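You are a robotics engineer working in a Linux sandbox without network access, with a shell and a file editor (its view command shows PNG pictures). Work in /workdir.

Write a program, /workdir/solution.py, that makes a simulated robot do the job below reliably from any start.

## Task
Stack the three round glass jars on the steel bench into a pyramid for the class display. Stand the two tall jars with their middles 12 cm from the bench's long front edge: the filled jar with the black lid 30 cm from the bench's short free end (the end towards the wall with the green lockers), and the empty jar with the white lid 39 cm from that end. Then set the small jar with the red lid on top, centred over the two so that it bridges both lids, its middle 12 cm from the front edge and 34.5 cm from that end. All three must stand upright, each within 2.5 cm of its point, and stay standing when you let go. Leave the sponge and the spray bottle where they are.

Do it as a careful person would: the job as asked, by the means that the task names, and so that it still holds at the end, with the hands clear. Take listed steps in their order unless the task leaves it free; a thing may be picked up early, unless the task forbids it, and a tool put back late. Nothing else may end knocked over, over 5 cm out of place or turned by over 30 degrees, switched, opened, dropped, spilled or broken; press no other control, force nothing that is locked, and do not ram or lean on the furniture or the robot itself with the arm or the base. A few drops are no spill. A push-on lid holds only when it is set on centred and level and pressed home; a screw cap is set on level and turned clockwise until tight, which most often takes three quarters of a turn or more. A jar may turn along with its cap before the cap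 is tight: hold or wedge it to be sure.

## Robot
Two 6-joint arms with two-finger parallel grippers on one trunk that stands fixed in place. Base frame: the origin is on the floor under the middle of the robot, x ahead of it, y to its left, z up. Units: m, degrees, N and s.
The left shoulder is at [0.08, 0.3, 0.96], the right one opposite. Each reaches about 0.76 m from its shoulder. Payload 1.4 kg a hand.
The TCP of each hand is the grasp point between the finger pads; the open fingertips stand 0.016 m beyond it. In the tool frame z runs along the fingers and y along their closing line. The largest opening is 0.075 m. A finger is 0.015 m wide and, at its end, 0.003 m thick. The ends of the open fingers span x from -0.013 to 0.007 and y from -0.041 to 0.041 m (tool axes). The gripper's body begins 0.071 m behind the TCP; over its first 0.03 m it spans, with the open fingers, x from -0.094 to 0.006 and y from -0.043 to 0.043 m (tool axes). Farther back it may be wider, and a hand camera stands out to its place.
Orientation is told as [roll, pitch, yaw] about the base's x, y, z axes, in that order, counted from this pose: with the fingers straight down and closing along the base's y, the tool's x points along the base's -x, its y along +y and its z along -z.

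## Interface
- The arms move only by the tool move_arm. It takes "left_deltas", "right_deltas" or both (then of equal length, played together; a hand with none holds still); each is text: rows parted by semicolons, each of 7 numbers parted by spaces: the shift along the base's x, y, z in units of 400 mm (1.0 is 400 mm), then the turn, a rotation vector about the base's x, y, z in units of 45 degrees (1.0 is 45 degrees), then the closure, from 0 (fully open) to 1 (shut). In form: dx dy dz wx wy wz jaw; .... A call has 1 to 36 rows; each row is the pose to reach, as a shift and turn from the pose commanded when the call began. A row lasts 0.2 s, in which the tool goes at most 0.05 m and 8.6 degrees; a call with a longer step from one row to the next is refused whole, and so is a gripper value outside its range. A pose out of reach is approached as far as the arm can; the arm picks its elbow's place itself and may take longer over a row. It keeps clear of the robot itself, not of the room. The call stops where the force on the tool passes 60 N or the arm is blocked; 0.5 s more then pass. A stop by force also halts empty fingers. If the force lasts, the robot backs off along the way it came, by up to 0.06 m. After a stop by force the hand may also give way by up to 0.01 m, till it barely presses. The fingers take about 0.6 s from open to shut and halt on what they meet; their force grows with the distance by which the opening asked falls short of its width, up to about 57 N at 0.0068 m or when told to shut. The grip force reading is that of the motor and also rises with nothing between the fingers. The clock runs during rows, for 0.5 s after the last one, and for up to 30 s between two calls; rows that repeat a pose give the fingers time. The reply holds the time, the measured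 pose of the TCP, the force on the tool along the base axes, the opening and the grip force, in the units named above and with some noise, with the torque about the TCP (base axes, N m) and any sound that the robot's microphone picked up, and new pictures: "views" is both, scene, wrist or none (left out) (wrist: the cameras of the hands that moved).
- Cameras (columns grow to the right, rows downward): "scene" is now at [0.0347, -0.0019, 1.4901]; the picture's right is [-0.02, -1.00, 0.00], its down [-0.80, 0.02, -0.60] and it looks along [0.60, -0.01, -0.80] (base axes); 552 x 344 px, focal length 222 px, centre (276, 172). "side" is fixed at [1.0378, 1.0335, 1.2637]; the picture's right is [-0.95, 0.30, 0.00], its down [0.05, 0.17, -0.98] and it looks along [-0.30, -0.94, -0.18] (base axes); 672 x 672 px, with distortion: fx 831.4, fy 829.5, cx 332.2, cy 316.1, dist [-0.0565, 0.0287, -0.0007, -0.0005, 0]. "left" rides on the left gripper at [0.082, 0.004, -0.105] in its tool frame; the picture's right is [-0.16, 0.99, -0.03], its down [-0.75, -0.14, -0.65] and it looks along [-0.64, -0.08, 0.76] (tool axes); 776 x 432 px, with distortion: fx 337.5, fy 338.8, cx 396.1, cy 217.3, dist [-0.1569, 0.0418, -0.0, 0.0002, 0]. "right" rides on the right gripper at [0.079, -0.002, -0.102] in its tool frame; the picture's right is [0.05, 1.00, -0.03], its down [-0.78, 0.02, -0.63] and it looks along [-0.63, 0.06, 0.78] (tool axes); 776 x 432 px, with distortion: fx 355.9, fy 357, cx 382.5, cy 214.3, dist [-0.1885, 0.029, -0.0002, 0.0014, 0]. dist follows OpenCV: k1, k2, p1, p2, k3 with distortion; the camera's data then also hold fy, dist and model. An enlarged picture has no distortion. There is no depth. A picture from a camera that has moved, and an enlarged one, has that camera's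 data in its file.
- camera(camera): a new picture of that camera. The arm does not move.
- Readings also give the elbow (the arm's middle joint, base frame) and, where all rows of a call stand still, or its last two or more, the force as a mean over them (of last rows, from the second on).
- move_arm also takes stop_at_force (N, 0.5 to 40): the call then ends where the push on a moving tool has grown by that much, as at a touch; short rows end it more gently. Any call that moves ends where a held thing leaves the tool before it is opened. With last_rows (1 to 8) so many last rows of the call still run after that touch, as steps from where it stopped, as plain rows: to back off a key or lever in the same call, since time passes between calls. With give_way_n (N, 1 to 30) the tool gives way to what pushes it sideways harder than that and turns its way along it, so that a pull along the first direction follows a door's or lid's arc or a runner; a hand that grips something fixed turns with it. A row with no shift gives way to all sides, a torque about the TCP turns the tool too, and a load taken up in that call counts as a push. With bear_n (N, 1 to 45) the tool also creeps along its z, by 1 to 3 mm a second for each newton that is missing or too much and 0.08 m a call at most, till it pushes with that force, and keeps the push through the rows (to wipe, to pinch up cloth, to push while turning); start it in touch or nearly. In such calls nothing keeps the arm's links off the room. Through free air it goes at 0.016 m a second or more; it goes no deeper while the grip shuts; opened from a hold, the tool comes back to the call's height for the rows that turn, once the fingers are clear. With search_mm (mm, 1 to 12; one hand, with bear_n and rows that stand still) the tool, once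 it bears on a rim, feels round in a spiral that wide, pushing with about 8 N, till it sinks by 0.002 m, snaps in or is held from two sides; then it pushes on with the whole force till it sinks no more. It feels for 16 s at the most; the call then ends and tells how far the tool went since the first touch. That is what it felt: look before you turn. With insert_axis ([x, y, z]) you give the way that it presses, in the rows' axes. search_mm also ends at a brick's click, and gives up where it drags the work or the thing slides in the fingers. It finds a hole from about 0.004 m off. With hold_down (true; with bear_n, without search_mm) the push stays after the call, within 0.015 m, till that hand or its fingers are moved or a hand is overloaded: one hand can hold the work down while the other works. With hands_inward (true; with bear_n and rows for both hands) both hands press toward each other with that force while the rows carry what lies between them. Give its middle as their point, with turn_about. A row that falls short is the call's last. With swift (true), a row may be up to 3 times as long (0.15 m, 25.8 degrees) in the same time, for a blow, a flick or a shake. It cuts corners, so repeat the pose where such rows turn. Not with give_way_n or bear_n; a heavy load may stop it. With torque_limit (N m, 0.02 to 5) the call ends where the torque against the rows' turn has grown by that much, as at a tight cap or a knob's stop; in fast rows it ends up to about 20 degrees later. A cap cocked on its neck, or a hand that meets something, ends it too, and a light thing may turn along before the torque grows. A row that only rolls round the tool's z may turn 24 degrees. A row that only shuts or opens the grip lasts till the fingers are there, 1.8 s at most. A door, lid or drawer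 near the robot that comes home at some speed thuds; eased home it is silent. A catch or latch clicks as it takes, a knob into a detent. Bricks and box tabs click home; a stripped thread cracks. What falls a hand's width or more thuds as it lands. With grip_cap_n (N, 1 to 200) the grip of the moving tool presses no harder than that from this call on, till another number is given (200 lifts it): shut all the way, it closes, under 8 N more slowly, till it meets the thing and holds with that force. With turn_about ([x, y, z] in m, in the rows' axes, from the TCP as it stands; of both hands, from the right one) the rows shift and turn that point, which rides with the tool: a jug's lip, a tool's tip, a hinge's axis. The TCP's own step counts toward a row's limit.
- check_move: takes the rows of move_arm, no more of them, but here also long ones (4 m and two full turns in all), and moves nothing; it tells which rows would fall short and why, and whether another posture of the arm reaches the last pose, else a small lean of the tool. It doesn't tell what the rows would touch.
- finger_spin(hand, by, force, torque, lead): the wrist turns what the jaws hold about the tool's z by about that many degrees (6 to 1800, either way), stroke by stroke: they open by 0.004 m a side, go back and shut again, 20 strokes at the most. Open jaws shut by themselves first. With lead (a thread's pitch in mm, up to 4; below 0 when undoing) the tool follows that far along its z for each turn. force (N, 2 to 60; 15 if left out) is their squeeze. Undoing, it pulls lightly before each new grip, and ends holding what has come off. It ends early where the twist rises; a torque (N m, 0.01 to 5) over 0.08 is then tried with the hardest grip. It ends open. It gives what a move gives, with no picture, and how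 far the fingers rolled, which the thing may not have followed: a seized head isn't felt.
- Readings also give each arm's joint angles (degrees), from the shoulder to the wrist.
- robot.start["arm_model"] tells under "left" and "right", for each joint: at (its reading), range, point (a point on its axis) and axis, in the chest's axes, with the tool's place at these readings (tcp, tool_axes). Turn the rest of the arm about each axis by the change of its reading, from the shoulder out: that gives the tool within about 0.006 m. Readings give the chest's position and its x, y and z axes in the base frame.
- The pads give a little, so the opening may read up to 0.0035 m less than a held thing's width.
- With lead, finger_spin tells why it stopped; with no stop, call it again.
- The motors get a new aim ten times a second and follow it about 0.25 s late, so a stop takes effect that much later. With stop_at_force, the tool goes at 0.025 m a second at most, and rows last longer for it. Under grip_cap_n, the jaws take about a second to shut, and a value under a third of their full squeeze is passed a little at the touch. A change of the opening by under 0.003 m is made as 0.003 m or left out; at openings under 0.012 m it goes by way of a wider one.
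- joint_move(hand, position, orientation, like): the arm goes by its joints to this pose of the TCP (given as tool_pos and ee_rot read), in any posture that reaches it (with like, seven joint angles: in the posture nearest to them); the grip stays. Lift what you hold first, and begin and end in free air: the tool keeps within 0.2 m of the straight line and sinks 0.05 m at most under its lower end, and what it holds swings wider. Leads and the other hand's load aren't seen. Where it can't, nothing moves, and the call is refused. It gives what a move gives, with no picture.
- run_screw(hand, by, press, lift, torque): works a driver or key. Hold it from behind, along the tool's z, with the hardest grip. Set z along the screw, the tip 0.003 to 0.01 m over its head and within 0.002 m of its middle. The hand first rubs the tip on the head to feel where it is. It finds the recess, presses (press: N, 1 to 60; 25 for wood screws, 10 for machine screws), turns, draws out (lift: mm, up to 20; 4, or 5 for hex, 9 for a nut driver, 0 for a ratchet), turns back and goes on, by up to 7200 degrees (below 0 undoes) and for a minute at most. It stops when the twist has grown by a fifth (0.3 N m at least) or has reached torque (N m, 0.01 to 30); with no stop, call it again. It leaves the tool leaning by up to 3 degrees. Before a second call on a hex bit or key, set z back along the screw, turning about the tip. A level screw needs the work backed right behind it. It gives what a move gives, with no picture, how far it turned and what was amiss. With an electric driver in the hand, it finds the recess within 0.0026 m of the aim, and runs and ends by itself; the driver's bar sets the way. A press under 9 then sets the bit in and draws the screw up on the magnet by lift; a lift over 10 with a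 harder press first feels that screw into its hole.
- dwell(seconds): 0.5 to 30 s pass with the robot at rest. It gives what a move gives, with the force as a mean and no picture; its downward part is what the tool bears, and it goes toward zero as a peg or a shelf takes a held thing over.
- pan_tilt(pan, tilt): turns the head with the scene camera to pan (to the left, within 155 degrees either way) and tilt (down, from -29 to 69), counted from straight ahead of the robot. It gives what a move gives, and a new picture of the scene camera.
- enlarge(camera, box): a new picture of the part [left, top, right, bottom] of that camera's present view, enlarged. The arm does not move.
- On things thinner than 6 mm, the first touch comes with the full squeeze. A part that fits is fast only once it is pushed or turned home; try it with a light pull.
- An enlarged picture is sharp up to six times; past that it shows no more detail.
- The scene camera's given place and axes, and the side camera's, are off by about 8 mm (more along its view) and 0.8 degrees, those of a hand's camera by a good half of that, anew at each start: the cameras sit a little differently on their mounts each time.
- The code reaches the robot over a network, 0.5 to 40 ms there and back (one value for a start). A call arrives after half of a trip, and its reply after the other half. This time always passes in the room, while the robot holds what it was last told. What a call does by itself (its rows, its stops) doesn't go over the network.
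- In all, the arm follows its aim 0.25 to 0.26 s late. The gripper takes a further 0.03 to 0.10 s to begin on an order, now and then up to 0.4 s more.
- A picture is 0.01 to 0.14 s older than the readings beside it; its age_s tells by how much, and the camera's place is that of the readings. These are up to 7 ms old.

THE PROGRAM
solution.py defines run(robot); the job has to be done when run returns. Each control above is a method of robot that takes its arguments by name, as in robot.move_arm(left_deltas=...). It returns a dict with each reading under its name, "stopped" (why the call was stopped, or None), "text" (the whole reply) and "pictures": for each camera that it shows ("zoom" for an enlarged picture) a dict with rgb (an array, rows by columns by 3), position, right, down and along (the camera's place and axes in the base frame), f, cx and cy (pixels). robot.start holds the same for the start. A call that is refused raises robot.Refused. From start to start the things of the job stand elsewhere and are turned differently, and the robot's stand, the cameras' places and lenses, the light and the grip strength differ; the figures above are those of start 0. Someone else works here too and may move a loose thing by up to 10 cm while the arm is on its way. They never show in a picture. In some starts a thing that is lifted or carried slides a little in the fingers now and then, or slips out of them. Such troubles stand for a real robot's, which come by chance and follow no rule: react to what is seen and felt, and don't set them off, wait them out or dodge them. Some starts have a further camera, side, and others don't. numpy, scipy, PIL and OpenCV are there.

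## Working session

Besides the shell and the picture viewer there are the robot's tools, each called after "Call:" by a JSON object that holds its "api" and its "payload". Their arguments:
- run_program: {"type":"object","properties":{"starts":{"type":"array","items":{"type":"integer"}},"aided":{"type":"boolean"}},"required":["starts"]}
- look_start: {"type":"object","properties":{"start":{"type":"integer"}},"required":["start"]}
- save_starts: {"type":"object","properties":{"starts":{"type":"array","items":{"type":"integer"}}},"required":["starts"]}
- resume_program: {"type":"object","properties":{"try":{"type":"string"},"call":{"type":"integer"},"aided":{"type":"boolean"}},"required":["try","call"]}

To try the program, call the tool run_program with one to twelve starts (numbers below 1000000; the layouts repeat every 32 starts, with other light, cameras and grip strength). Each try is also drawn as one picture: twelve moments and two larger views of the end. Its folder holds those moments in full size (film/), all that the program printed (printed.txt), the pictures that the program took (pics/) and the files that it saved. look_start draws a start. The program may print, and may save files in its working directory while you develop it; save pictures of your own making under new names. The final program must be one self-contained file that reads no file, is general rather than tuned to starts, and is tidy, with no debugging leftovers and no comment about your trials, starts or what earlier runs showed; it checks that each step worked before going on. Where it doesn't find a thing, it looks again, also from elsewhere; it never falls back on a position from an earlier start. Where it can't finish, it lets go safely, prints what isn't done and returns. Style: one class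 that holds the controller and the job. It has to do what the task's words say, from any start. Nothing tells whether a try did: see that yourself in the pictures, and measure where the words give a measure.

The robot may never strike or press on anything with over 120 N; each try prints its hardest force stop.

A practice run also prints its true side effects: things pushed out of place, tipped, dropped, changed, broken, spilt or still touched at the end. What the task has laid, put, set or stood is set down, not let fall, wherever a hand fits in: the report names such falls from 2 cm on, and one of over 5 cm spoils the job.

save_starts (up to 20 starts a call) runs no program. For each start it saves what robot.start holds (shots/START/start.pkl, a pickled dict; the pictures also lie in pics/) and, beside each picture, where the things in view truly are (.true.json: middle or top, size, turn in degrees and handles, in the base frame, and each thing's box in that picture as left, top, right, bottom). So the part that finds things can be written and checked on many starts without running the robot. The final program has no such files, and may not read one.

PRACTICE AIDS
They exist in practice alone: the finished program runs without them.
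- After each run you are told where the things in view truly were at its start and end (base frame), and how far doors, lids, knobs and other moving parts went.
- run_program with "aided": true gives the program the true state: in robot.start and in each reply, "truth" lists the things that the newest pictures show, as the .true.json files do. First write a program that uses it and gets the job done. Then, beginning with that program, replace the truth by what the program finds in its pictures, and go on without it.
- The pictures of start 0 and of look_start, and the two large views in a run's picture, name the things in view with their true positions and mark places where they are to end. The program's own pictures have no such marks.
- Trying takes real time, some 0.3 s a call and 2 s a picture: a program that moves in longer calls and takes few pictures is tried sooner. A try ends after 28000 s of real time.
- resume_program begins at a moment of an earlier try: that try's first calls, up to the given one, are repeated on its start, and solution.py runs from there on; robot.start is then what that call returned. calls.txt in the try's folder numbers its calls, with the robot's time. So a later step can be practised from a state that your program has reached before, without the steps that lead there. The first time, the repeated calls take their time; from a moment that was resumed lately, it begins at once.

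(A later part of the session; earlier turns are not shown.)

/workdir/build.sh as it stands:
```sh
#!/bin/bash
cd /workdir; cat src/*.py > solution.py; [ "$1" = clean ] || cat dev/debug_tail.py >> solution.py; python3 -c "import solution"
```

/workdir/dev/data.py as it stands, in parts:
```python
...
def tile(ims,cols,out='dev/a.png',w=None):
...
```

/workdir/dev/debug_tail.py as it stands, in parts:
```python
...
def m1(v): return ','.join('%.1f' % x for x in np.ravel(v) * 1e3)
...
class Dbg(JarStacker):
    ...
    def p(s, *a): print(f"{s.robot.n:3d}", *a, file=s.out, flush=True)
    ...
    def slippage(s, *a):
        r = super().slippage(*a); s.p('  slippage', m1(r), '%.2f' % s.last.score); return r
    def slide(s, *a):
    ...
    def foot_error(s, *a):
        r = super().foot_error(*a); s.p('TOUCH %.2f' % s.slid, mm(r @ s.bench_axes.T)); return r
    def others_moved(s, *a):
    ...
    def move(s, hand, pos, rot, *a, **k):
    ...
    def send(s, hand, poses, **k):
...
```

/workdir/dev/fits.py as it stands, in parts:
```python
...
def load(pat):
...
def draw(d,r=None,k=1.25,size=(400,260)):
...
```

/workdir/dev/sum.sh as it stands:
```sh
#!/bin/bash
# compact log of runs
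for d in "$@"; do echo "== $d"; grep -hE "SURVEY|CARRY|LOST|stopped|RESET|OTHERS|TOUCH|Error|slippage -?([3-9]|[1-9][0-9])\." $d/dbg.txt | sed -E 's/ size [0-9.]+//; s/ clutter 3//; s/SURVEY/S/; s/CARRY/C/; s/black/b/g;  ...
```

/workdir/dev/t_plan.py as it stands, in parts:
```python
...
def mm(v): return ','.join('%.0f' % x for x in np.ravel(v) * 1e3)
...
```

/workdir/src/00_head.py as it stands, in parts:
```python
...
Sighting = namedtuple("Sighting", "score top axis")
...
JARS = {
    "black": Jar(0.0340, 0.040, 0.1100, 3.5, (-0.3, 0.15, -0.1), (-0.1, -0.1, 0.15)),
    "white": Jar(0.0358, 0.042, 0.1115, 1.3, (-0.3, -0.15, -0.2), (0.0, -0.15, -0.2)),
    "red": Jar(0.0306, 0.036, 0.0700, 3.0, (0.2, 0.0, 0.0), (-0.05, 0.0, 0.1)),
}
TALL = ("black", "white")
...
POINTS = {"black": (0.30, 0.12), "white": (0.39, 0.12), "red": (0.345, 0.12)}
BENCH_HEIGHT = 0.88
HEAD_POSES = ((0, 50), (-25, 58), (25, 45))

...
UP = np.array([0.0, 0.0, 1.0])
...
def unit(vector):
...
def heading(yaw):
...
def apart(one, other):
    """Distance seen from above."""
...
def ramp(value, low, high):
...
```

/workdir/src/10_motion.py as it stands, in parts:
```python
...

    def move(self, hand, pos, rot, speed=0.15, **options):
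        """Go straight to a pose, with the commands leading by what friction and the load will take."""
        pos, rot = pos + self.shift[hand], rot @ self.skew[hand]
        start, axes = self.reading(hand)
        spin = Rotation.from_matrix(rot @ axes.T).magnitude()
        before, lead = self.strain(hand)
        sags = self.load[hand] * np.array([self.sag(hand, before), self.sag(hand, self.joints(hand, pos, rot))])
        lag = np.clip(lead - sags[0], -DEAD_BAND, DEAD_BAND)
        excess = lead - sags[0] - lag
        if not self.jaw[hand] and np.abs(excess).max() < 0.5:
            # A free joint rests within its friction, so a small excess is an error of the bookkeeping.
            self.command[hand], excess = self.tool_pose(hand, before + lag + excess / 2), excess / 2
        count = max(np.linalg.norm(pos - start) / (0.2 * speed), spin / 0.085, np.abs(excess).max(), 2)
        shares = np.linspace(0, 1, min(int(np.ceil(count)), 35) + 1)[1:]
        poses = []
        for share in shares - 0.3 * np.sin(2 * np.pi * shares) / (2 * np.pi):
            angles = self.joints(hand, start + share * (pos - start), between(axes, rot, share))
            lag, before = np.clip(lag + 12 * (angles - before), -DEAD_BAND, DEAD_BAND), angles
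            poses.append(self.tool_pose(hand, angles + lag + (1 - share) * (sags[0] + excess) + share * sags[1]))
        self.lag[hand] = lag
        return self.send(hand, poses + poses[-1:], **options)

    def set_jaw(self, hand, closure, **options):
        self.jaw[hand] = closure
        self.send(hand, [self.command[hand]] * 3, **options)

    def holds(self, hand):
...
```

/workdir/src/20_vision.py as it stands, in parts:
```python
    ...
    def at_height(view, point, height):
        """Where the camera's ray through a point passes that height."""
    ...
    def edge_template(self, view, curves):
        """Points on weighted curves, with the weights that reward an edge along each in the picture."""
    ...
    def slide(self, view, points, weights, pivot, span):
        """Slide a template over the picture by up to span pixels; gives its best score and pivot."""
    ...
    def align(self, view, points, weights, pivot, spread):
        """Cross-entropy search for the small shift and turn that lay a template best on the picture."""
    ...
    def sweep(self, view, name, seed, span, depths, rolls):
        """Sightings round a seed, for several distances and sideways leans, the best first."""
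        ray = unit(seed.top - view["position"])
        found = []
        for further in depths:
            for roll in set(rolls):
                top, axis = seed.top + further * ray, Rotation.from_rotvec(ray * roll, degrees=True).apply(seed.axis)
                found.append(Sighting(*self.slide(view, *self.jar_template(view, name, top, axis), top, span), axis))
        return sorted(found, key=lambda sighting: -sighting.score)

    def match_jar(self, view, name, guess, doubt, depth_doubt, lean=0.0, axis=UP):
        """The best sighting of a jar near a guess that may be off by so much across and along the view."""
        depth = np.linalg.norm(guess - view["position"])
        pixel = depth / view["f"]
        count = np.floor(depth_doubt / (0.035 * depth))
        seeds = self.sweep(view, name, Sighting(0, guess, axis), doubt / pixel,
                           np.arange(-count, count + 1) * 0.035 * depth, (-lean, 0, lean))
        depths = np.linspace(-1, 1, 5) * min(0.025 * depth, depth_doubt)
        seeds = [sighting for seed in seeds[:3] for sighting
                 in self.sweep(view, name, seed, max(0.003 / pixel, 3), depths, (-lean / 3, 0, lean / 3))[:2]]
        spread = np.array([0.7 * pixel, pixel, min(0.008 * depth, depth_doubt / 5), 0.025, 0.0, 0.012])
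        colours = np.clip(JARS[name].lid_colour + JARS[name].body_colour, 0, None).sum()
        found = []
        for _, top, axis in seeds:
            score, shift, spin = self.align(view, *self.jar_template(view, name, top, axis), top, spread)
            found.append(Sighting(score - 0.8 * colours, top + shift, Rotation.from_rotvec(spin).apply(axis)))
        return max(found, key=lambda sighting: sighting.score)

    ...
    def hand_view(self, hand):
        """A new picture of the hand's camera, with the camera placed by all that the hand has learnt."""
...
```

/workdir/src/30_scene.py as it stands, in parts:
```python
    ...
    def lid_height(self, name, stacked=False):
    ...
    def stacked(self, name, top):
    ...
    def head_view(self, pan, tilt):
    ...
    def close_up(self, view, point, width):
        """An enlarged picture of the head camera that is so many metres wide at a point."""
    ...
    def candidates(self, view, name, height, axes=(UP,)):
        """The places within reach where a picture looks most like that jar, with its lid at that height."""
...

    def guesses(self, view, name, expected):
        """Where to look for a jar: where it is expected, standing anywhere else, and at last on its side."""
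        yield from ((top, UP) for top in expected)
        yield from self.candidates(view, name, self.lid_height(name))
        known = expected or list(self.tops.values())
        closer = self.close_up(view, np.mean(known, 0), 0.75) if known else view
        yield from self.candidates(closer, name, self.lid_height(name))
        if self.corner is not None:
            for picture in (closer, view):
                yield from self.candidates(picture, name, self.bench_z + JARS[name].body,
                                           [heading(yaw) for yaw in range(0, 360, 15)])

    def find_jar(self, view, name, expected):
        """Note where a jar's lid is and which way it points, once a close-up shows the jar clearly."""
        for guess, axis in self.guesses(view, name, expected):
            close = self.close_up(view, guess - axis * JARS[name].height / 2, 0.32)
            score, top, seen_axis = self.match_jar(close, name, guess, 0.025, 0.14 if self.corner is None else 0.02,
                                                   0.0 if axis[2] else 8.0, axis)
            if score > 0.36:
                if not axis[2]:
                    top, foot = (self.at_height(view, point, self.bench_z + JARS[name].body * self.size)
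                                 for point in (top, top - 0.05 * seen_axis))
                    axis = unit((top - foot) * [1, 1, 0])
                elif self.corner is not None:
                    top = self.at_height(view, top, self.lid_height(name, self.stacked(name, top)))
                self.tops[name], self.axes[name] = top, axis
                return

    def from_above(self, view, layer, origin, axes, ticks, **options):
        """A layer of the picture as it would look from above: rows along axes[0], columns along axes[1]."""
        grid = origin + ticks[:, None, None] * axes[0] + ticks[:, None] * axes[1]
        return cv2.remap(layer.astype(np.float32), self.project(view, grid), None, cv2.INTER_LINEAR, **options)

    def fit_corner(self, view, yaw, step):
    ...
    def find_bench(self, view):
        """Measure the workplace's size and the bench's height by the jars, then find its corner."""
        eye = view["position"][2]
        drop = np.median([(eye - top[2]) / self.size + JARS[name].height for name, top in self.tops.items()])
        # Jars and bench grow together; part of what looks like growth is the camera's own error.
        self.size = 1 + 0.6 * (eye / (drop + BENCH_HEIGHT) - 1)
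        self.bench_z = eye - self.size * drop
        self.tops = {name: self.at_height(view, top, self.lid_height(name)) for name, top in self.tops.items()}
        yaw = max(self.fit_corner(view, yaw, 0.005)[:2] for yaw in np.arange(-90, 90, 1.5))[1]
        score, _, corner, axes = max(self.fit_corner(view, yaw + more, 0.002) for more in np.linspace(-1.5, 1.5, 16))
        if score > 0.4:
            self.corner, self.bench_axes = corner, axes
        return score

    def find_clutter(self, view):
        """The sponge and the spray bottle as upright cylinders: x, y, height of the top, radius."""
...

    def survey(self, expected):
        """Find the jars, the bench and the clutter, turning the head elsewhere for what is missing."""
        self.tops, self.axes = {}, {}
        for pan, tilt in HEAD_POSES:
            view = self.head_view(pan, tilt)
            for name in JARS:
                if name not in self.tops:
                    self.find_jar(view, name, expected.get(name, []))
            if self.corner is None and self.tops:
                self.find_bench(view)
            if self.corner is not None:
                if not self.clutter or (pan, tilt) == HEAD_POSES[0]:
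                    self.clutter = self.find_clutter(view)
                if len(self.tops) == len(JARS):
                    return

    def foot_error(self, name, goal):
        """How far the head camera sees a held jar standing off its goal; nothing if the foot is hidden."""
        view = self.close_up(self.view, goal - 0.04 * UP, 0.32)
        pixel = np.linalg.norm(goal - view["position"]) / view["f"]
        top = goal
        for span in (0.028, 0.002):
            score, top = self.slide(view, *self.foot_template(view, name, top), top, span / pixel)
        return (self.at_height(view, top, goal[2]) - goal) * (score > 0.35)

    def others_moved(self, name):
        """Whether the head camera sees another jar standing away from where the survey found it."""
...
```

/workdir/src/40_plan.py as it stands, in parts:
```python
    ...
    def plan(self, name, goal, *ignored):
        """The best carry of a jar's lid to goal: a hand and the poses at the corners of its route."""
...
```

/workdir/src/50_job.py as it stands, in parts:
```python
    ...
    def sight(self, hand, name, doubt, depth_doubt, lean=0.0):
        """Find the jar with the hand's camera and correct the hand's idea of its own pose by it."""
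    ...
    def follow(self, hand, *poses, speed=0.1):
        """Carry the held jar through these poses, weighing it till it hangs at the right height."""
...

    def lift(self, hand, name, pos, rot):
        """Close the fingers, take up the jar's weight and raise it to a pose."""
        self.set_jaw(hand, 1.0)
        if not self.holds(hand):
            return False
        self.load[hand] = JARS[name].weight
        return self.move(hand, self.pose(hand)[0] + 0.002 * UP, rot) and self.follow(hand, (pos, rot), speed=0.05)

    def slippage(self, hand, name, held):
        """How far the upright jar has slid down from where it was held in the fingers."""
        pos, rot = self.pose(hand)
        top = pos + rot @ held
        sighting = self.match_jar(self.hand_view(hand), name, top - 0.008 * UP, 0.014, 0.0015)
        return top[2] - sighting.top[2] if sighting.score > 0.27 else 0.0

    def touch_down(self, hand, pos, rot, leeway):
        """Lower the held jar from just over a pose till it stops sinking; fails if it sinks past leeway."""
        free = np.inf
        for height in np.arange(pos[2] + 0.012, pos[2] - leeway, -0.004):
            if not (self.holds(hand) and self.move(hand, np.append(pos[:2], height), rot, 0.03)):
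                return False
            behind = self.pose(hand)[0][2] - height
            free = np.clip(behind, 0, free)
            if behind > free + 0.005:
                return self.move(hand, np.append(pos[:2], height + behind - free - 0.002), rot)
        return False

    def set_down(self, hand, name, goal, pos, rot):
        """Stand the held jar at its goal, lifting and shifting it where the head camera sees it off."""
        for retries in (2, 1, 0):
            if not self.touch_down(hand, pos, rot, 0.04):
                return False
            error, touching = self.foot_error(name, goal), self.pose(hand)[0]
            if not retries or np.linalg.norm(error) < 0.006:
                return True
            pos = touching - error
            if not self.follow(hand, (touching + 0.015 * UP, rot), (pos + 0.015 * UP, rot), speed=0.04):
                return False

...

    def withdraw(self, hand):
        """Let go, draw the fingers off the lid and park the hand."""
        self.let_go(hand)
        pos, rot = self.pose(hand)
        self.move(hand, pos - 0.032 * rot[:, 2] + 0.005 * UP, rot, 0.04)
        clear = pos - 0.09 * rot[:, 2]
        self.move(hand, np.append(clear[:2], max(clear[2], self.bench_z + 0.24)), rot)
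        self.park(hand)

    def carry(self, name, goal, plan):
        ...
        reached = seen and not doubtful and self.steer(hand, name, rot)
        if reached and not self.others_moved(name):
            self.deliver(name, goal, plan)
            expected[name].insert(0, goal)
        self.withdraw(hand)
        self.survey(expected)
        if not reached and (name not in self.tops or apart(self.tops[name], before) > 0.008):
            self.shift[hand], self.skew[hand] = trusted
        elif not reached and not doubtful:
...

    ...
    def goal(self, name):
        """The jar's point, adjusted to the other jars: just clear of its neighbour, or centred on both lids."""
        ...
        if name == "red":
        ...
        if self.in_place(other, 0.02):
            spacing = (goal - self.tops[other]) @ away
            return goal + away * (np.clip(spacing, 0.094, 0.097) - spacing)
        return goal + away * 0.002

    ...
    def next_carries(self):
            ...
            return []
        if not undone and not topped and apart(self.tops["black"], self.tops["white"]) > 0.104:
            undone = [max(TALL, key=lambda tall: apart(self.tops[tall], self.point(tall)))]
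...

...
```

View /workdir/dev/a.png

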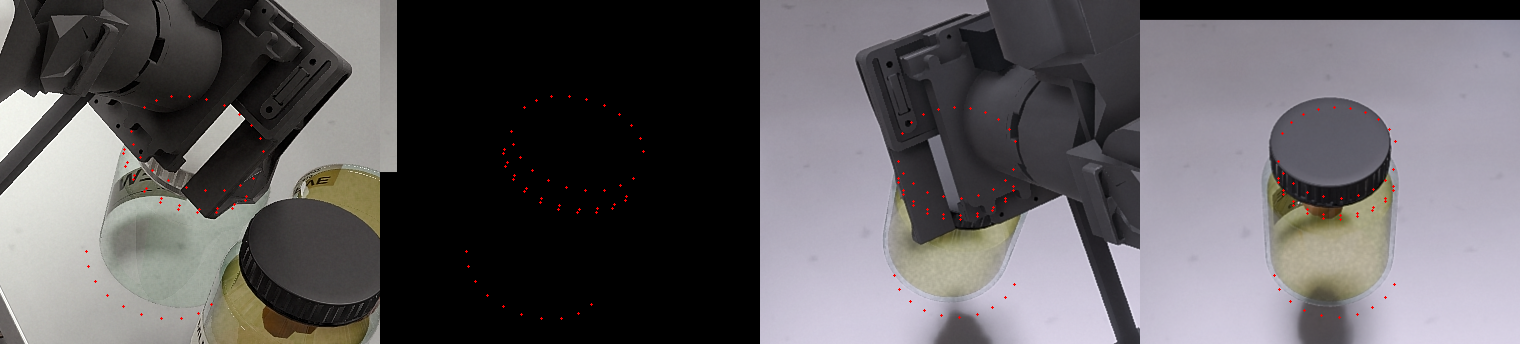

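```bash
cd /workdir && awk '$1>=8 && $1<=31' runs/015_start12/dbg.txt | grep -E "CARRY|sight|fing|slip" | cut -c1-100; python3 - <<'E'
import sys,re;sys.path.insert(0,'dev')
from fits import *
tile([draw(d,k=1.4,size=(400,300)) for d in load('runs/015_start12') if 'dist' in d['view'] and 16<=d['call']<=31][-4:],4)
out=[]
for f in sorted(glob.glob('runs/01[345]*/dbg.txt')):
    for blk in open(f).read().split('CARRY ')[1:]:
        S=re.findall(r'open (\S+) jar-tcp.*foot (\S+) h (\d+)',blk)
        S=[s for s in S if 45<float(s[0])<74]
        if len(S)>3: out.append(f"{blk[0]}{re.search('dip ([0-9]+)',blk)[1]} {float(S[0][0])-float(S[-1][0]):.1f} {max(int(s[2]) for s in S[2:5])-int(S[0][2])}/{int(S[-1][2])-int(S[0][2])}")
print(' | '.join(sorted(out)))
E
```

```text
  8 CARRY black to 298,120 right cost 0.3 dip 34 yaw [24, 30] via 208,264
 11   fingers 0.61 3.1,0.7,-2.7
 11   sight 0.57 rel 121.0,-9.3,-63.9 shift 11.1,-10.9,-5.4 skew [1.7 3.7] 
 13   sight 0.67 rel 108.0,-0.5,-57.3 shift 9.1,-10.6,-4.9 skew [1.5 3.4] 
 15   sight 0.65 rel 66.9,2.0,-22.4 shift 10.1,-8.3,-4.6 skew [1.5 4. ] 
 17   sight 0.73 rel 36.8,-1.0,0.1 shift 9.5,-8.9,-5.4 skew [1.5 4. ] 
 19   sight 0.72 rel 19.6,-0.4,1.5 shift 9.6,-8.8,-5.1 skew [1.5 4. ] 
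 21   sight 0.59 rel -0.8,-0.8,1.5 shift 8.8,-9.0,-5.4 skew [1.5 4. ] 
 30   slippage 0.0 0.27
b14 0.0 8/1 | b18 0.0 7/0 | b18 0.0 7/2 | b26 0.0 6/0 | b26 0.0 9/0 | b30 0.0 10/0 | b34 0.0 6/0 | b34 0.0 8/1 | b34 0.3 8/1 | b34 1.9 20/21 | b38 0.0 1/1 | b38 0.0 10/1 | b38 0.0 2/1 | b38 0.0 3/2 | b38 0.0 9/1 | b38 0.8 4/4 | r26 0.0 2/2 | r26 0.0 5/5 | r30 0.0 2/0 | r34 0.0 1/1 | r34 0.0 1/1 | r34 0.0 1/2 | r34 0.0 1/2 | r34 0.0 2/1 | r34 0.0 2/1 | r34 0.0 3/1 | r34 0.0 3/2 | r34 0.0 3/2 | r34 0.7 3/2 | r38 0.0 1/0 | r38 0.0 1/0 | r38 0.0 2/2 | r38 0.0 3/2 | r38 0.4 2/0 | w10 0.0 3/4 | w14 0.0 2/7 | w14 0.0 4/6 | w18 0.0 2/1 | w18 0.0 2/3 | w22 0.0 2/1 | w22 0.0 2/1 | w22 0.0 5/0 | w22 0.0 6/0 | w26 0.0 1/1 | w26 0.0 6/3 | w26 0.2 3/0 | w30 0.0 2/0 | w34 0.0 1/-1 | w34 0.0 6/1 | w38 0.0 0/0 | w38 0.0 1/1 | w42 0.4 1/3
```

View /workdir/dev/a.png

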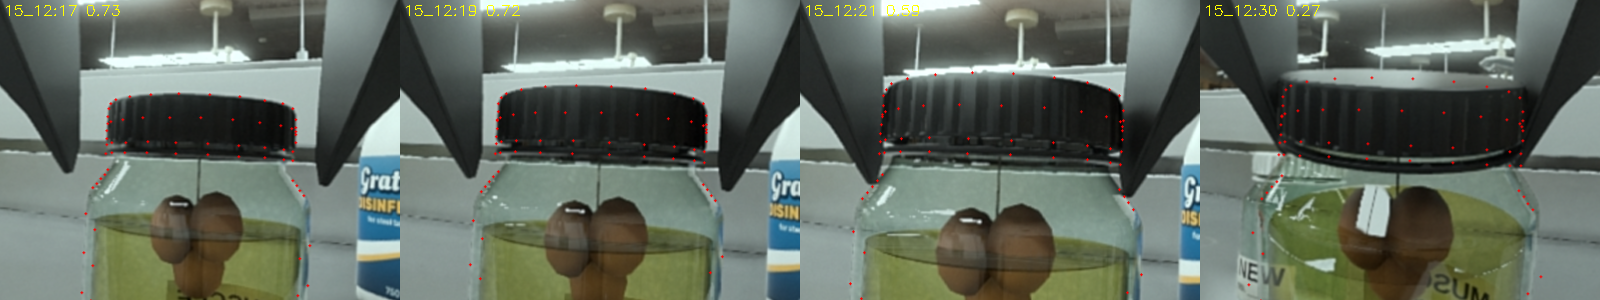

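```bash
cd /workdir && grep -h -B1 -E "SURVEY.*LYING" runs/015_start*/dbg.txt | grep zoom | paste -sd' '; grep -h "zoom white 0.[34]" runs/015_start11/dbg.txt | paste -sd' '; python3 - <<'E'
import sys; sys.path.insert(0,'dev'); from ed import sub
sub('00','HOVER = (0.13, 0.13, 32)','HOVER = (0.13, 0.13, 20)')
sub('00','((0.11, 0.06, 32), (0.15, 0.06, 32), (0.10, 0.04, 26))','((0.11, 0.06, 26), (0.15, 0.06, 34), (0.10, 0.04, 30))')
sub('00','0.1100, 3.5,','0.1100, 4.5,')
sub('40','0.005 * ramp(dip, 33, 58)','0.006 * ramp(dip, 21, 56)')
sub('20','''            weights = np.vstack([weights, np.tile([0, 0, *colour], (len(patch), 1)) / len(patch)])
        return points, weights
''','''            weights = np.vstack([weights, np.tile([0, 0, *colour], (len(patch), 1)) / len(patch)])
        shown = self.unhidden(view, name, points)
        return points, weights * shown[:, None] / max(np.average(shown, weights=np.abs(weights).sum(1)), 0.55)
''')
sub('20','''    def jar_template(self''','''    def unhidden(self, view, name, points):
        """Which points of a jar the other jars leave in the camera's sight."""
        rays = view["position"] - points
        rays /= np.linalg.norm(rays, axis=1, keepdims=True)
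        shown = np.ones(len(points), bool)
        for other in self.tops.keys() - {name}:
            drops = np.linspace(0.015, JARS[other].height - 0.02, 3)[:, None, None]
            offsets = self.tops[other] - drops * self.axes[other] - points
            ahead = (offsets * rays).sum(-1)
            shown &= ((ahead < 0.02) | ((offsets**2).sum(-1) - ahead**2 > JARS[other].body**2)).all(0)
        return shown

    def jar_template(self''')
sub('20','''        curves = []
        for wall, rounding, weight in ((0.0, 0.004, 1.0), (0.003, 0.001, 0.0 if name == "white" else 1.5)):
            arc = (foot + (body - wall - rounding * (1 - np.cos(grazing))) * outward
                   + (0.001 + wall + rounding * (1 - np.sin(grazing))) * UP)
            curves += [(arc, weight)] + [(np.linspace(end, end + (height - 0.045) * UP, 10), weight / 4)
                                         for end in arc[[0, -1]]]
        return self.edge_template(view, curves)
''','''        filled = name != "white"

        def arc(wall, rounding=0.001):
            return (foot + (body - wall - rounding * (1 - np.cos(grazing))) * outward
                    + (0.002 + wall + rounding * (1 - np.sin(grazing))) * UP)

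        curves = [(arc(0.0, 0.004), 1.0), (arc(0.003), 1.5 * filled)]
        curves += [(np.linspace(end, end + (height - 0.045) * UP, 10), weight / 4)
                   for curve, weight in curves for end in curve[[0, -1]]]
        points, weights = self.edge_template(view, curves)
        yellow = np.tile([0, 0, 0, 0, YW * filled / len(angles)], (len(angles), 1))
        return np.vstack([points, arc(0.0042), arc(0.0018)]), np.vstack([weights, yellow, -yellow])
''')
E
sed -i 's/YW/0.25/' src/20_vision.py; python3 dev/t_foot.py 'runs/01[45]*' | sed 's/| w10.*//'
```

```text
205   zoom white 0.36 -15,-12,10 322   zoom white 0.38 -5,2,10 164   zoom red 0.43 19,-1,-19
186   zoom white 0.31 -1,6,23 188   zoom white 0.31 -10,-15,-12 190   zoom white 0.32 1,2,11 202   zoom white 0.34 -21,-13,11 205   zoom white 0.36 -15,-12,10 290   zoom white 0.35 -12,-4,19 294   zoom white 0.32 1,-3,-2 308   zoom white 0.33 -11,-6,10 310   zoom white 0.34 -21,-16,13 322   zoom white 0.38 -5,2,10 429   zoom white 0.34 -20,-13,15 430   zoom white 0.36 -5,16,3 433   zoom white 0.31 -5,-11,-10 446   zoom white 0.34 -20,-12,12 447   zoom white 0.32 -3,1,16 448   zoom white 0.34 -21,-15,14 461   zoom white 0.35 7,15,15
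b10 53/20 -2,1 | b11 50/35 2,-2 | b11 51/36 2,-1 | b12 40/22 12,3 | b12 44/23 15,5 | b15 54/26 2,-1 | b17 58/25 -2,-1 | b43 44/30 -1,-3 | b43 44/32 -1,-2 | b43 46/32 -2,-3 | b43 51/31 1,-2 | b6 60/24 -2,1 | b7 74/29 0,1 | b8 60/38 1,-0 | b9 72/25 1,-0 | r10 64/25 0,1 | r11 38/31 6,2 | r11 44/33 7,2 | r11 51/26 3,-0 | r11 54/26 -4,4 | r11 57/35 3,0 | r11 58/37 4,-1 | r11 61/35 4,-0 | r11 69/28 -7,-1 | r12 56/31 -0,2 | r15 66/28 0,1 | r17 52/35 -1,2 | r43 44/25 6,2 | r6 59/24 -1,2 | r6 62/26 -1,2 | r7 64/25 1,2 | r8 55/28 -0,1 | r9 57/20 1,2 
```

```bash
cd /workdir && python3 - <<'E'
import sys; sys.path.insert(0,'dev'); from ed import sub
s=open('src/20_vision.py').read()
a=s.index('    def unhidden');b=s.index('    def jar_template')
s=s[:a]+s[b:]
open('src/20_vision.py','w').write(s)
sub('20','''        shown = self.unhidden(view, name, points)
        return points, weights * shown''','''        return points, weights

    def unhidden_template(self, view, name, top, axis):
        """A jar's template without the parts that the other jars hide from the camera."""
        points, weights = self.jar_template(view, name, top, axis)
        rays = view["position"] - points
        rays /= np.linalg.norm(rays, axis=1, keepdims=True)
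        shown = np.ones(len(points), bool)
        for other in self.tops.keys() - {name}:
            drops = np.linspace(0.02, JARS[other].height - 0.02, 3)[:, None, None]
            offsets = self.tops[other] - drops * self.axes[other] - points
            ahead = (offsets * rays).sum(-1)
            shown &= ((ahead < 0.02) | ((offsets**2).sum(-1) - ahead**2 > JARS[other].body**2)).all(0)
        return points, weights * shown''')
sub('20','''                found.append(Sighting(*self.slide(view, *self.jar_template(view, name, top, axis), top, span), axis))''','''                template = self.unhidden_template(view, name, top, axis)
                found.append(Sighting(*self.slide(view, *template, top, span), axis))''')
sub('20','self.align(view, *self.jar_template(view, name, top, axis), top, spread)','self.align(view, *self.unhidden_template(view, name, top, axis), top, spread)')
s=open('src/30_scene.py').read()
a=s.index('    def guesses');b=s.index('    def from_above')
s=s[:a]+'''    def guesses(self, view, name, expected):
        """Where to look for a jar: where it is expected, standing anywhere else, and at last on its side."""
        yield from ((top, UP) for top in expected)
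        yield from self.candidates(view, name, self.lid_height(name))
        known = expected or list(self.tops.values())
        closer = self.close_up(view, np.mean(known, 0), 0.75) if known else view
        yield from self.candidates(closer, name, self.lid_height(name))
        if expected:
            yield from self.candidates(closer, name, self.bench_z + JARS[name].body,
                                       [heading(yaw) for yaw in range(0, 360, 15)])

    def find_jar(self, view, name, expected):
        """Note where a jar's lid is and which way it points, if a close-up shows the jar clearly."""
        for guess, axis in self.guesses(view, name, expected):
            if expected and apart(np.array(expected), guess).min() > 0.3:
                continue
            upright = axis[2] > 0
            close = self.close_up(view, guess - axis * JARS[name].height / 2, 0.32)
            score, top, seen_axis = self.match_jar(close, name, guess, 0.025, 0.14 if self.corner is None else 0.02,
                                                   0.0 if upright else 8.0, axis)
            if score < (0.36 if upright else 0.45):
                continue
            if not upright:
                top, foot = (self.at_height(view, point, self.bench_z + JARS[name].body * self.size)
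                             for point in (top, top - 0.05 * seen_axis))
                axis = unit((top - foot) * [1, 1, 0])
            elif self.corner is not None:
                top = self.at_height(view, top, self.lid_height(name, self.stacked(name, top)))
            self.tops[name], self.axes[name] = top, axis
            return True
        return False

'''+s[b:]
a=s.index('    def survey');b=s.index('    def foot_error')
s=s[:a]+'''    def survey(self, expected):
        """Find the jars, the bench and the clutter, turning the head elsewhere for what is missing."""
        missing = ["red", *TALL]
        for pose in HEAD_POSES:
            view = self.head_view(*pose)
            missing = [name for name in missing if not self.find_jar(view, name, expected.get(name, []))]
            if self.corner is None and self.tops:
                self.find_bench(view)
            if self.corner is not None and not missing:
                break
        self.tops = {name: top for name, top in self.tops.items() if name not in missing}
        if pose != HEAD_POSES[0]:
            # Each pose of the head has its own error, so the fine measuring is done from the first alone.
            view = self.head_view(*HEAD_POSES[0])
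            for name, top in self.tops.items():
                self.find_jar(view, name, [top])
        if self.corner is not None:
            self.clutter = self.find_clutter(view)

'''+s[b:]
s=s.replace('''"""How far the head camera sees a held jar standing off its goal; nothing if the foot is hidden."""''','''"""How far the head camera sees a held jar standing off its goal; None if the foot is hidden."""''')
s=s.replace('''return (self.at_height(view, top, goal[2]) - goal) * (score > 0.35)''','''return self.at_height(view, top, goal[2]) - goal if score > 0.35 else None''')
s=s.replace('''            self.corner, self.bench_axes = corner, axes
        return score
''','''            self.corner, self.bench_axes = corner, axes
''')
open('src/30_scene.py','w').write(s)
s=open('src/50_job.py').read()
a=s.index('    def lift(');b=s.index('    def touch_down')
s=s[:a]+'''    def lift(self, hand, name, pos, rot):
        """Close the fingers, take up the jar's weight and raise it to a pose."""
        self.set_jaw(hand, 1.0)
        if not self.holds(hand):
            return False
        self.load[hand] = JARS[name].weight
        grip = self.pose(hand)[0]
        return self.follow(hand, (grip + 0.002 * UP, rot), (grip + 0.015 * UP, rot), (pos, rot), speed=0.05)

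    def slippage(self, hand, name, held):
        """How far the jar has slid down from where it was held in the fingers; None if it hangs askew."""
        pos, rot = self.pose(hand)
        top = pos + rot @ held
        score, seen, axis = self.match_jar(self.hand_view(hand), name, top - 0.008 * UP, 0.014, 0.0015)
        return top[2] - seen[2] if score > 0.3 and axis[2] > np.cos(np.radians(6)) else None

'''+s[b:]
a=s.index('    def set_down(');b=s.index('    def withdraw')
s=s[:a]+'''    def set_down(self, hand, name, goal, held, rot):
        """Stand the held jar at its goal, lifting and shifting it where the head camera sees it off."""
        pos = goal - rot @ held + (self.slippage(hand, name, held) or 0.0) * UP
        for leniency in (1.0, 1.2, 1.5, 2.0):
            if not self.touch_down(hand, pos, rot, 0.04):
                return False
            error, touching = self.foot_error(name, goal), self.pose(hand)[0]
            if error is None:
                return not self.stacked(name, goal)
            if np.linalg.norm(self.bench_axes @ error / (0.004, 0.007)) < leniency:
                return True
            pos = touching - error
            if not self.follow(hand, (touching + 0.015 * UP, rot), (pos + 0.015 * UP, rot), speed=0.04):
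                return False
        return False

    def deliver(self, name, goal, plan):
        """Carry the jar along its route and set it down; it only goes on top if it hangs firm and level."""
        hand, (lifted, low, high, (above, rot)) = plan.hand, plan.route
        pos, axes = self.pose(hand)
        held = (self.tops[name] - pos) @ axes * [1, 0, 1]
        if not (self.lift(hand, name, *lifted) and self.follow(hand, low)):
            return False
        if not self.stacked(name, goal):
            return self.follow(hand, high, (above, rot)) and self.set_down(hand, name, goal, held, rot)
        slid = self.slippage(hand, name, held)
        if slid is None or slid > 0.005:
            return False
        if (self.follow(hand, high, (above, rot)) and self.set_down(hand, name, goal, held, rot)
                and not self.others_moved(name)):
            return True
        self.follow(hand, (np.append(self.pose(hand)[0][:2], above[2]), rot), high, low)
        return False

    def let_go(self, hand):
        """Hand a jar's weight over to what it stands on, let it settle level in an easing grip, and open."""
        self.load[hand] = 0.0
        if self.holds(hand):
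            rot = self.pose(hand)[1]
            for _ in range(5):
                before = self.pose(hand)[0]
                if not self.move(hand, before - 0.001 * UP, rot) or self.pose(hand)[0][2] > before[2] - 0.004:
                    break
            for force in (12, 5, 2):
                self.set_jaw(hand, 1.0, force)
        if self.jaw[hand]:
            self.set_jaw(hand, 0.0)

'''+s[b:]
s=s.replace('''        if reached and not self.others_moved(name):
            self.deliver(name, goal, plan)
            expected[name].insert(0, goal)
''','''        if reached and not self.others_moved(name):
            if not self.deliver(name, goal, plan) and self.holds(hand):
                self.touch_down(hand, *self.pose(hand), 0.25)
                self.misses.append((name, hand, rot[:, 2]))
            last = self.pose(hand)[0]
            expected[name].insert(0, np.append(last[:2], self.lid_height(name, self.stacked(name, last))))
''')
s=s.replace('''            spacing = (goal - self.tops[other]) @ away
            return goal + away * (np.clip(spacing, 0.094, 0.097) - spacing)
        return goal + away * 0.002''','''            beside = self.tops[other] + away * SPACING - goal
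            return goal + np.clip(self.bench_axes @ beside, (-0.02, -0.004), (0.02, 0.004)) @ self.bench_axes
        return goal''')
s=s.replace('> 0.104:','> SPACING + 0.007:')
open('src/50_job.py','w').write(s)
sub('00','BENCH_HEIGHT = 0.88\n','# The tall jars stand this far apart: the glasses keep clear, and the small jar rests well on both lids.\nSPACING = 0.092\nBENCH_HEIGHT = 0.88\n')
sub('10','''    def set_jaw(self, hand, closure, **options):
        self.jaw[hand] = closure
        self.send(hand, [self.command[hand]] * 3, **options)''','''    def set_jaw(self, hand, closure, force=200):
        self.jaw[hand] = closure
        self.send(hand, [self.command[hand]] * 4, grip_cap_n=force)''')
sub('10','def move(self, hand, pos, rot, speed=0.15, **options)','def move(self, hand, pos, rot, speed=0.15)')
sub('10','poses + poses[-1:], **options)','poses + poses[-1:])')
sub('dev/debug_tail.py',"mm(r @ s.bench_axes.T))","None if r is None else mm(r @ s.bench_axes.T))")
sub('dev/debug_tail.py',"s.p('  slippage', m1(r), '%.2f' % s.last.score)","s.p('  slippage', 'ASKEW' if r is None else m1(r), '%.2f' % s.last.score, 'tilt %.1f' % np.degrees(np.arccos(s.last.axis[2])))")
sub('dev/sum.sh','|TOUCH|','|TOUCH|ASKEW|')
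E
./build.sh && python3 dev/t_plan.py | grep -v lying
```

```text
 0 | b>300,120 r c0.4 d26 via 294,275 | w>392,120 l c1.3 d18 via 498,301 | r>346,120 l c1.2 d34 via 489,145 1.0s
 1 | w>417,218 l c0.7 d30 via 338,137 | b>300,120 r c0.3 d34 via 258,268 | w>392,120 l c0.4 d34 via 417,218 | r>346,120 l c1.1 d34 via 488,152 3.6s
11 | b>300,120 r c0.3 d38 via 302,202 | r>639,108 l c4.8 d26 via 538,154 | w>392,120 r c26.2 d18 via 502,113 | r>346,120 l c5.5 d26 via 521,111 3.8s
15 | b>300,120 r c0.8 d18 via 306,250 | w>392,120 l c2.4 d22 via 398,252 | r>346,120 l c1.0 d38 via 487,170 1.0s
```

Call:
{"api": "run_program", "payload": {"starts": [43,11,13,14], "aided": true}}

```text
start 43: the program ran to its end; ended at 247 s after 202 calls; force stops 0; side effects: none; picture: runs/016_start43/film.png
truly, at the start (base frame, m): specimen jar middle [0.591, -0.149, 0.957], turned -140.0 degrees; fluid worktop top [0.747, -0.096, 0.901], turned -140.0 degrees; screw-top jar middle [0.715, -0.013, 0.956], turned 48.0 degrees; specimen jar middle [0.687, 0.103, 0.937], turned 131.0 degrees; sponge middle [0.361, -0.156, 0.918]; disinfectant bottle middle [0.567, -0.361, 1.039], turned -120.0 degrees; second disinfectant bottle trigger middle [0.585, -0.329, 1.131], turned to -0.0 degrees (shut 0.0, open 20.0)
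truly, at the end (base frame, m): specimen jar middle [0.477, -0.027, 0.957], turned -133.0 degrees; fluid worktop top [0.747, -0.096, 0.901], turned -140.0 degrees; screw-top jar middle [0.555, 0.036, 0.956], turned 86.0 degrees; specimen jar middle [0.516, 0.003, 1.05], turned 124.0 degrees; sponge middle [0.361, -0.156, 0.918]; disinfectant bottle middle [0.567, -0.361, 1.039], turned -120.0 degrees; second disinfectant bottle trigger middle [0.585, -0.329, 1.131], turned to -0.0 degrees (shut 0.0, open 20.0)
truly, parts that move: second disinfectant bottle trigger turns from 0 (shut) to 20 (open) degrees: -0 at the start, -0 to -0 on the way, -0 at the end
The pyramid stands.

start 11: the program ran to its end; ended at 260 s after 217 calls; force stops 0; side effects: none; picture: runs/016_start11/film.png
truly, at the start (base frame, m): specimen jar middle [0.591, -0.149, 0.957], turned -140.0 degrees; fluid worktop top [0.747, -0.096, 0.901], turned -140.0 degrees; screw-top jar middle [0.715, -0.013, 0.956], turned 48.0 degrees; specimen jar middle [0.687, 0.103, 0.937], turned 131.0 degrees; sponge middle [0.361, -0.156, 0.918]; disinfectant bottle middle [0.567, -0.361, 1.039], turned -120.0 degrees; second disinfectant bottle trigger middle [0.585, -0.329, 1.131], turned to -0.0 degrees (shut 0.0, open 20.0)
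truly, at the end (base frame, m): specimen jar middle [0.484, -0.023, 0.957], turned -133.0 degrees; fluid worktop top [0.747, -0.096, 0.901], turned -140.0 degrees; screw-top jar middle [0.557, 0.037, 0.956], turned 84.0 degrees; specimen jar middle [0.519, 0.003, 1.05], turned 139.0 degrees; sponge middle [0.361, -0.156, 0.918]; disinfectant bottle middle [0.567, -0.361, 1.039], turned -120.0 degrees; second disinfectant bottle trigger middle [0.585, -0.329, 1.131], turned to -0.0 degrees (shut 0.0, open 20.0)
truly, parts that move: second disinfectant bottle trigger turns from 0 (shut) to 20 (open) degrees: -0 at the start, -0 to -0 on the way, -0 at the end
The pyramid stands.

start 13: the program ran to its end; ended at 265 s after 223 calls; force stops 0; side effects: none; picture: runs/016_start13/film.png
truly, at the start (base frame, m): specimen jar middle [0.702, -0.159, 0.93], turned 87.0 degrees; fluid worktop top [0.736, -0.021, 0.875], turned -87.0 degrees; screw-top jar middle [0.707, 0.004, 0.929], turned -86.0 degrees; specimen jar middle [0.546, 0.074, 0.91], turned -46.0 degrees; sponge middle [0.603, -0.325, 0.891]; fluid pump outlet valve middle [0.57, 0.486, 1.095], turned to -0.0 degrees (shut 0.0, open 90.0); fluid cupboard right door middle [0.448, -0.26, 0.47], turned to 0.0 degrees (shut 0.0, open 100.0); fluid cupboard left door middle [0.424, 0.187, 0.47], turned to 0.0 degrees (shut 0.0, open 100.0)
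truly, at the end (base frame, m): specimen jar middle [0.527, -0.179, 0.93], turned 87.0 degrees; fluid worktop top [0.736, -0.021, 0.875], turned -87.0 degrees; screw-top jar middle [0.536, -0.088, 0.929], turned -104.0 degrees; specimen jar middle [0.531, -0.136, 1.021], turned -53.0 degrees; fluid pump outlet valve middle [0.57, 0.486, 1.095], turned to -0.0 degrees (shut 0.0, open 90.0); fluid pump switch middle [0.489, 0.637, 0.949], turned to -24.0 degrees (shut -24.0, open 24.0); sponge middle [0.603, -0.325, 0.891]
truly, parts that move: fluid pump outlet valve turns from 0 (shut) to 90 (open) degrees: -0 at the start, -0 to -0 on the way, -0 at the end; fluid cupboard right door turns from 0 (shut) to 100 (open) degrees: 0 at the start, 0 to 0 on the way, 0 at the end; fluid cupboard left door turns from 0 (shut) to 100 (open) degrees: 0 at the start, 0 to 0 on the way, 0 at the end; fluid pump switch turns from -24 (shut) to 24 (open) degrees: -24 at the start, -24 to -24 on the way, -24 at the end; second disinfectant bottle trigger turns from 0 (shut) to 20 (open) degrees: -0 at the start, -0 to -0 on the way, -0 at the end; fluid pump pressure dial turns from 0 (shut) to 240 (open) degrees: 0 at the start, 0 to 0 on the way, 0 at the end
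The pyramid stands.

start 14: the program ran to its end; ended at 208 s after 171 calls; force stops 0; side effects: none; picture: runs/016_start14/film.png
truly, at the start (base frame, m): specimen jar middle [0.695, -0.093, 0.928], turned -88.0 degrees; fluid worktop top [0.749, 0.059, 0.873], turned -88.0 degrees; screw-top jar middle [0.656, 0.062, 0.927], turned 9.0 degrees; specimen jar middle [0.54, 0.108, 0.908], turned -67.0 degrees; sponge middle [0.618, -0.212, 0.889]; glycerol bottle middle [0.624, -0.31, 0.591], turned -93.0 degrees; disinfectant bottle middle [0.762, -0.207, 1.008], turned -61.0 degrees; wetting fluid bottle middle [0.559, 0.207, 0.591], turned -102.0 degrees; phenoxy mix bottle middle [0.612, -0.121, 0.591], turned -51.0 degrees; wetting fluid bottle middle [0.575, 0.386, 0.591], turned -107.0 degrees; second disinfectant bottle trigger middle [0.744, -0.175, 1.098], turned to -0.0 degrees (shut 0.0, open 20.0); fluid cupboard right door middle [0.429, -0.179, 0.468], turned to 7.3 degrees (shut 0.0, open 100.0); lid middle [0.656, 0.062, 0.977], turned 9.0 degrees; table tag middle [0.439, 0.668, 0.683], turned -87.0 degrees; fluid pump outlet valve middle [0.589, 0.568, 1.093], turned to -0.0 degrees (shut 0.0, open 90.0); fluid cupboard left door middle [0.439, 0.271, 0.468], turned to 0.0 degrees (shut 0.0, open 100.0)
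truly, at the end (base frame, m): specimen jar middle [0.536, -0.095, 0.928], turned -82.0 degrees; fluid worktop top [0.749, 0.059, 0.873], turned -88.0 degrees; screw-top jar middle [0.535, 0.001, 0.927], turned 21.0 degrees; specimen jar middle [0.534, -0.054, 1.018], turned -73.0 degrees; fluid pump outlet valve middle [0.589, 0.568, 1.093], turned to -0.0 degrees (shut 0.0, open 90.0); fluid pump switch middle [0.51, 0.72, 0.947], turned to -24.0 degrees (shut -24.0, open 24.0)
truly, parts that move: second disinfectant bottle trigger turns from 0 (shut) to 20 (open) degrees: -0 at the start, -0 to -0 on the way, -0 at the end; fluid cupboard right door turns from 0 (shut) to 100 (open) degrees: 7.3 at the start, 7.3 to 7.3 on the way, 7.3 at the end; fluid pump outlet valve turns from 0 (shut) to 90 (open) degrees: -0 at the start, -0 to -0 on the way, -0 at the end; fluid cupboard left door turns from 0 (shut) to 100 (open) degrees: 0 at the start, 0 to 0 on the way, 0 at the end; fluid pump switch turns from -24 (shut) to 24 (open) degrees: -24 at the start, -24 to -24 on the way, -24 at the end
The pyramid stands.
```

```bash
cd /workdir && cat > dev/sum.sh <<'E'
#!/usr/bin/env python3
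import sys,re,os
for d in sys.argv[1:]:
    out=[];last={}
    for l in open(d+'/dbg.txt'):
        c=l.split()[0] if l.split() else ''
        if 'SURVEY' in l:
            now={n[0]:p for n,p in re.findall(r'(black|red|white) (\S+(?: LYING \S+)?)',l)}
            ch=' '.join(n+now.get(n,' MISSING') for n in 'bwr' if now.get(n)!=last.get(n));last=now
            out.append(f"[{ch}{'' if 'clutter 3' in l else ' '+l[l.index('clutter'):].strip()}]")
        elif 'CARRY' in l:
            g=re.search(r'CARRY (.)\S+ to (\S+) (.)\S+ cost (\S+) dip (\d+)',l);out.append(f"{c}:{g[1]}>{g[2]} {g[3].upper()} c{g[4]} d{g[5]}")
        elif 'LOST' in l: out.append(f"{c}:LOST{l.split()[2]}")
        elif 'TOUCH' in l: out.append('T'+l.split()[3]+('' if float(l.split()[2])>.4 else '('+l.split()[2]+')'))
        elif 'ASKEW' in l or re.search(r'slippage -?([3-9]|[1-9][0-9])\.',l): out.append(c+':slid '+' '.join(l.split()[2:]))
        elif 'left the tool' in l: out.append(c+':SLIP z'+re.search(r' z (\S+)',l)[1])
        elif re.search('stopped|RESET|OTHERS|Error',l): out.append(c+':'+l[re.search('stopped|RESET|OTHERS|[A-Za-z]*Error',l).start():].strip()[:70])
    print('==',d[5:].replace('start',''),' '.join(out[:int(os.environ.get('N',50))]))
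E
dev/sum.sh runs/016*; for s in 43 14; do grep -E "send|TOUCH" runs/016_start$s/dbg.txt | tail -11 | cut -c1-110 | sed 's/send //'; done
```

```text
== 016_11 [b304,284 w486,261 r538,154] 8:b>300,120 R c0.3 d38 [] 20:b>300,120 R c0.3 d38 27:LOST0.08 [b288,220] 35:b>300,120 R c0.2 d38 T5,2 T3,1 [b301,118] 90:w>393,118 R c28.6 d14 T6,-4(0.37) TNone(0.33) [b303,118 w392,117] 145:r>347,118 L c3.7 d26 [] 157:r>347,118 L c3.9 d26 T-16,-0 T2,5 [w396,119 r343,119^]
== 016_13 [b314,294 w474,306 r553,152] 8:b>300,120 R c0.4 d30 T3,6 T3,2 [b304,121] 62:w>396,121 R c2.0 d14 TNone(0.30) [w399,128] 116:w>396,121 L c0.4 d34 T-3,3 [w393,124] 162:r>349,122 R c1.2 d34 T10,-1 T-1,3 [w394,134 r347,126^]
== 016_14 [b296,277 w451,244 r502,132] 8:b>300,120 R c0.4 d30 T-4,6 T1,1 [b301,120] 62:w>393,120 L c1.2 d30 89:slid ASKEW 0.27 tilt 0.7 T-12,14 T-1,-0 [w393,122] 121:r>347,121 L c1.1 d30 T-3,-0 [b300,119 w396,122 r342,119^]
== 016_43 [b306,286 w486,261 r537,154] 10:b>300,120 R c0.3 d38 17:LOST0.02 [b282,357] 25:b>300,120 R c0.5 d38 T-3,6 T2,-1 [b303,118] 80:w>395,118 L c3.4 d10 [] 92:w>395,118 R c27.8 d18 T-1,-3(0.40) [b298,118 w394,117] 145:r>346,118 L c14.3 d22 T-8,6 T1,3 [w396,120 r345,119^]
185   err 2,1,5 z 172 load 4.2 felt 4.1 open 61.0 jar-tcp -13,-10,33 xy 516,5 foot 114 h 72 
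186   err 2,-3,8 z 171 load 4.2 felt 3.5 open 61.0 jar-tcp -12,-7,34 xy 517,4 foot 113 h 73 
187   err 6,-2,11 z 170 load 4.2 felt 2.7 open 61.0 jar-tcp -14,-10,37 xy 519,2 foot 113 h 75 
188   err 2,-2,5 z 171 load 4.2 felt 3.6 open 61.0 jar-tcp -13,-7,34 xy 516,4 foot 113 h 73 
189 TOUCH 0.59 1,3
191   err -0,1,0 z 170 load 0.0 felt 0.0 open 61.0 jar-tcp -13,-8,35 xy 516,4 foot 113 h 73 
192   err -0,0,0 z 170 load 0.0 felt 0.0 open 61.2 jar-tcp -13,-7,35 xy 516,4 foot 113 h 73 
193   err -0,0,0 z 170 load 0.0 felt 0.0 open 61.2 jar-tcp -13,-8,35 xy 516,4 foot 113 h 73 
194   err -0,0,0 z 170 load 0.0 felt 0.0 open 61.2 jar-tcp -13,-8,35 xy 516,4 foot 113 h 73 
195   err -0,0,0 z 170 load 0.0 felt 0.0 open 74.9 jar-tcp -13,-8,35 xy 516,3 foot 112 h 74 
196   err 1,1,3 z 189 load 0.0 felt -0.3 open 74.9 jar-tcp 12,-24,16 xy 516,3 foot 112 h 74 
154   err -0,1,0 z 172 load 3.9 felt 4.0 open 59.8 jar-tcp -5,-6,21 xy 534,-50 foot 111 h 70 
155   err 1,0,4 z 172 load 3.9 felt 3.5 open 59.8 jar-tcp -6,-7,22 xy 535,-52 foot 111 h 71 
156   err 3,-2,8 z 171 load 3.9 felt 3.0 open 59.8 jar-tcp -5,-6,23 xy 537,-53 foot 111 h 72 
157   err 1,-1,2 z 171 load 3.9 felt 3.5 open 59.8 jar-tcp -5,-5,22 xy 535,-52 foot 111 h 71 
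158 TOUCH 0.47 -3,-0
160   err -0,1,0 z 171 load 0.0 felt -0.2 open 59.8 jar-tcp -5,-6,23 xy 535,-51 foot 111 h 71 
161   err -1,2,0 z 171 load 0.0 felt -0.1 open 60.1 jar-tcp -5,-6,22 xy 535,-51 foot 111 h 70 
162   err -1,2,-0 z 170 load 0.0 felt 0.0 open 60.1 jar-tcp -4,-5,22 xy 535,-50 foot 111 h 70 
163   err -1,2,-0 z 170 load 0.0 felt 0.0 open 60.1 jar-tcp -4,-5,22 xy 535,-50 foot 111 h 70 
164   err 0,1,1 z 171 load 0.0 felt -0.3 open 74.9 jar-tcp -6,-8,22 xy 534,-54 foot 109 h 73 
165   err 2,1,0 z 192 load 0.0 felt -0.2 open 74.9 jar-tcp 16,-23,1 xy 534,-54 foot 109 h 73 
```

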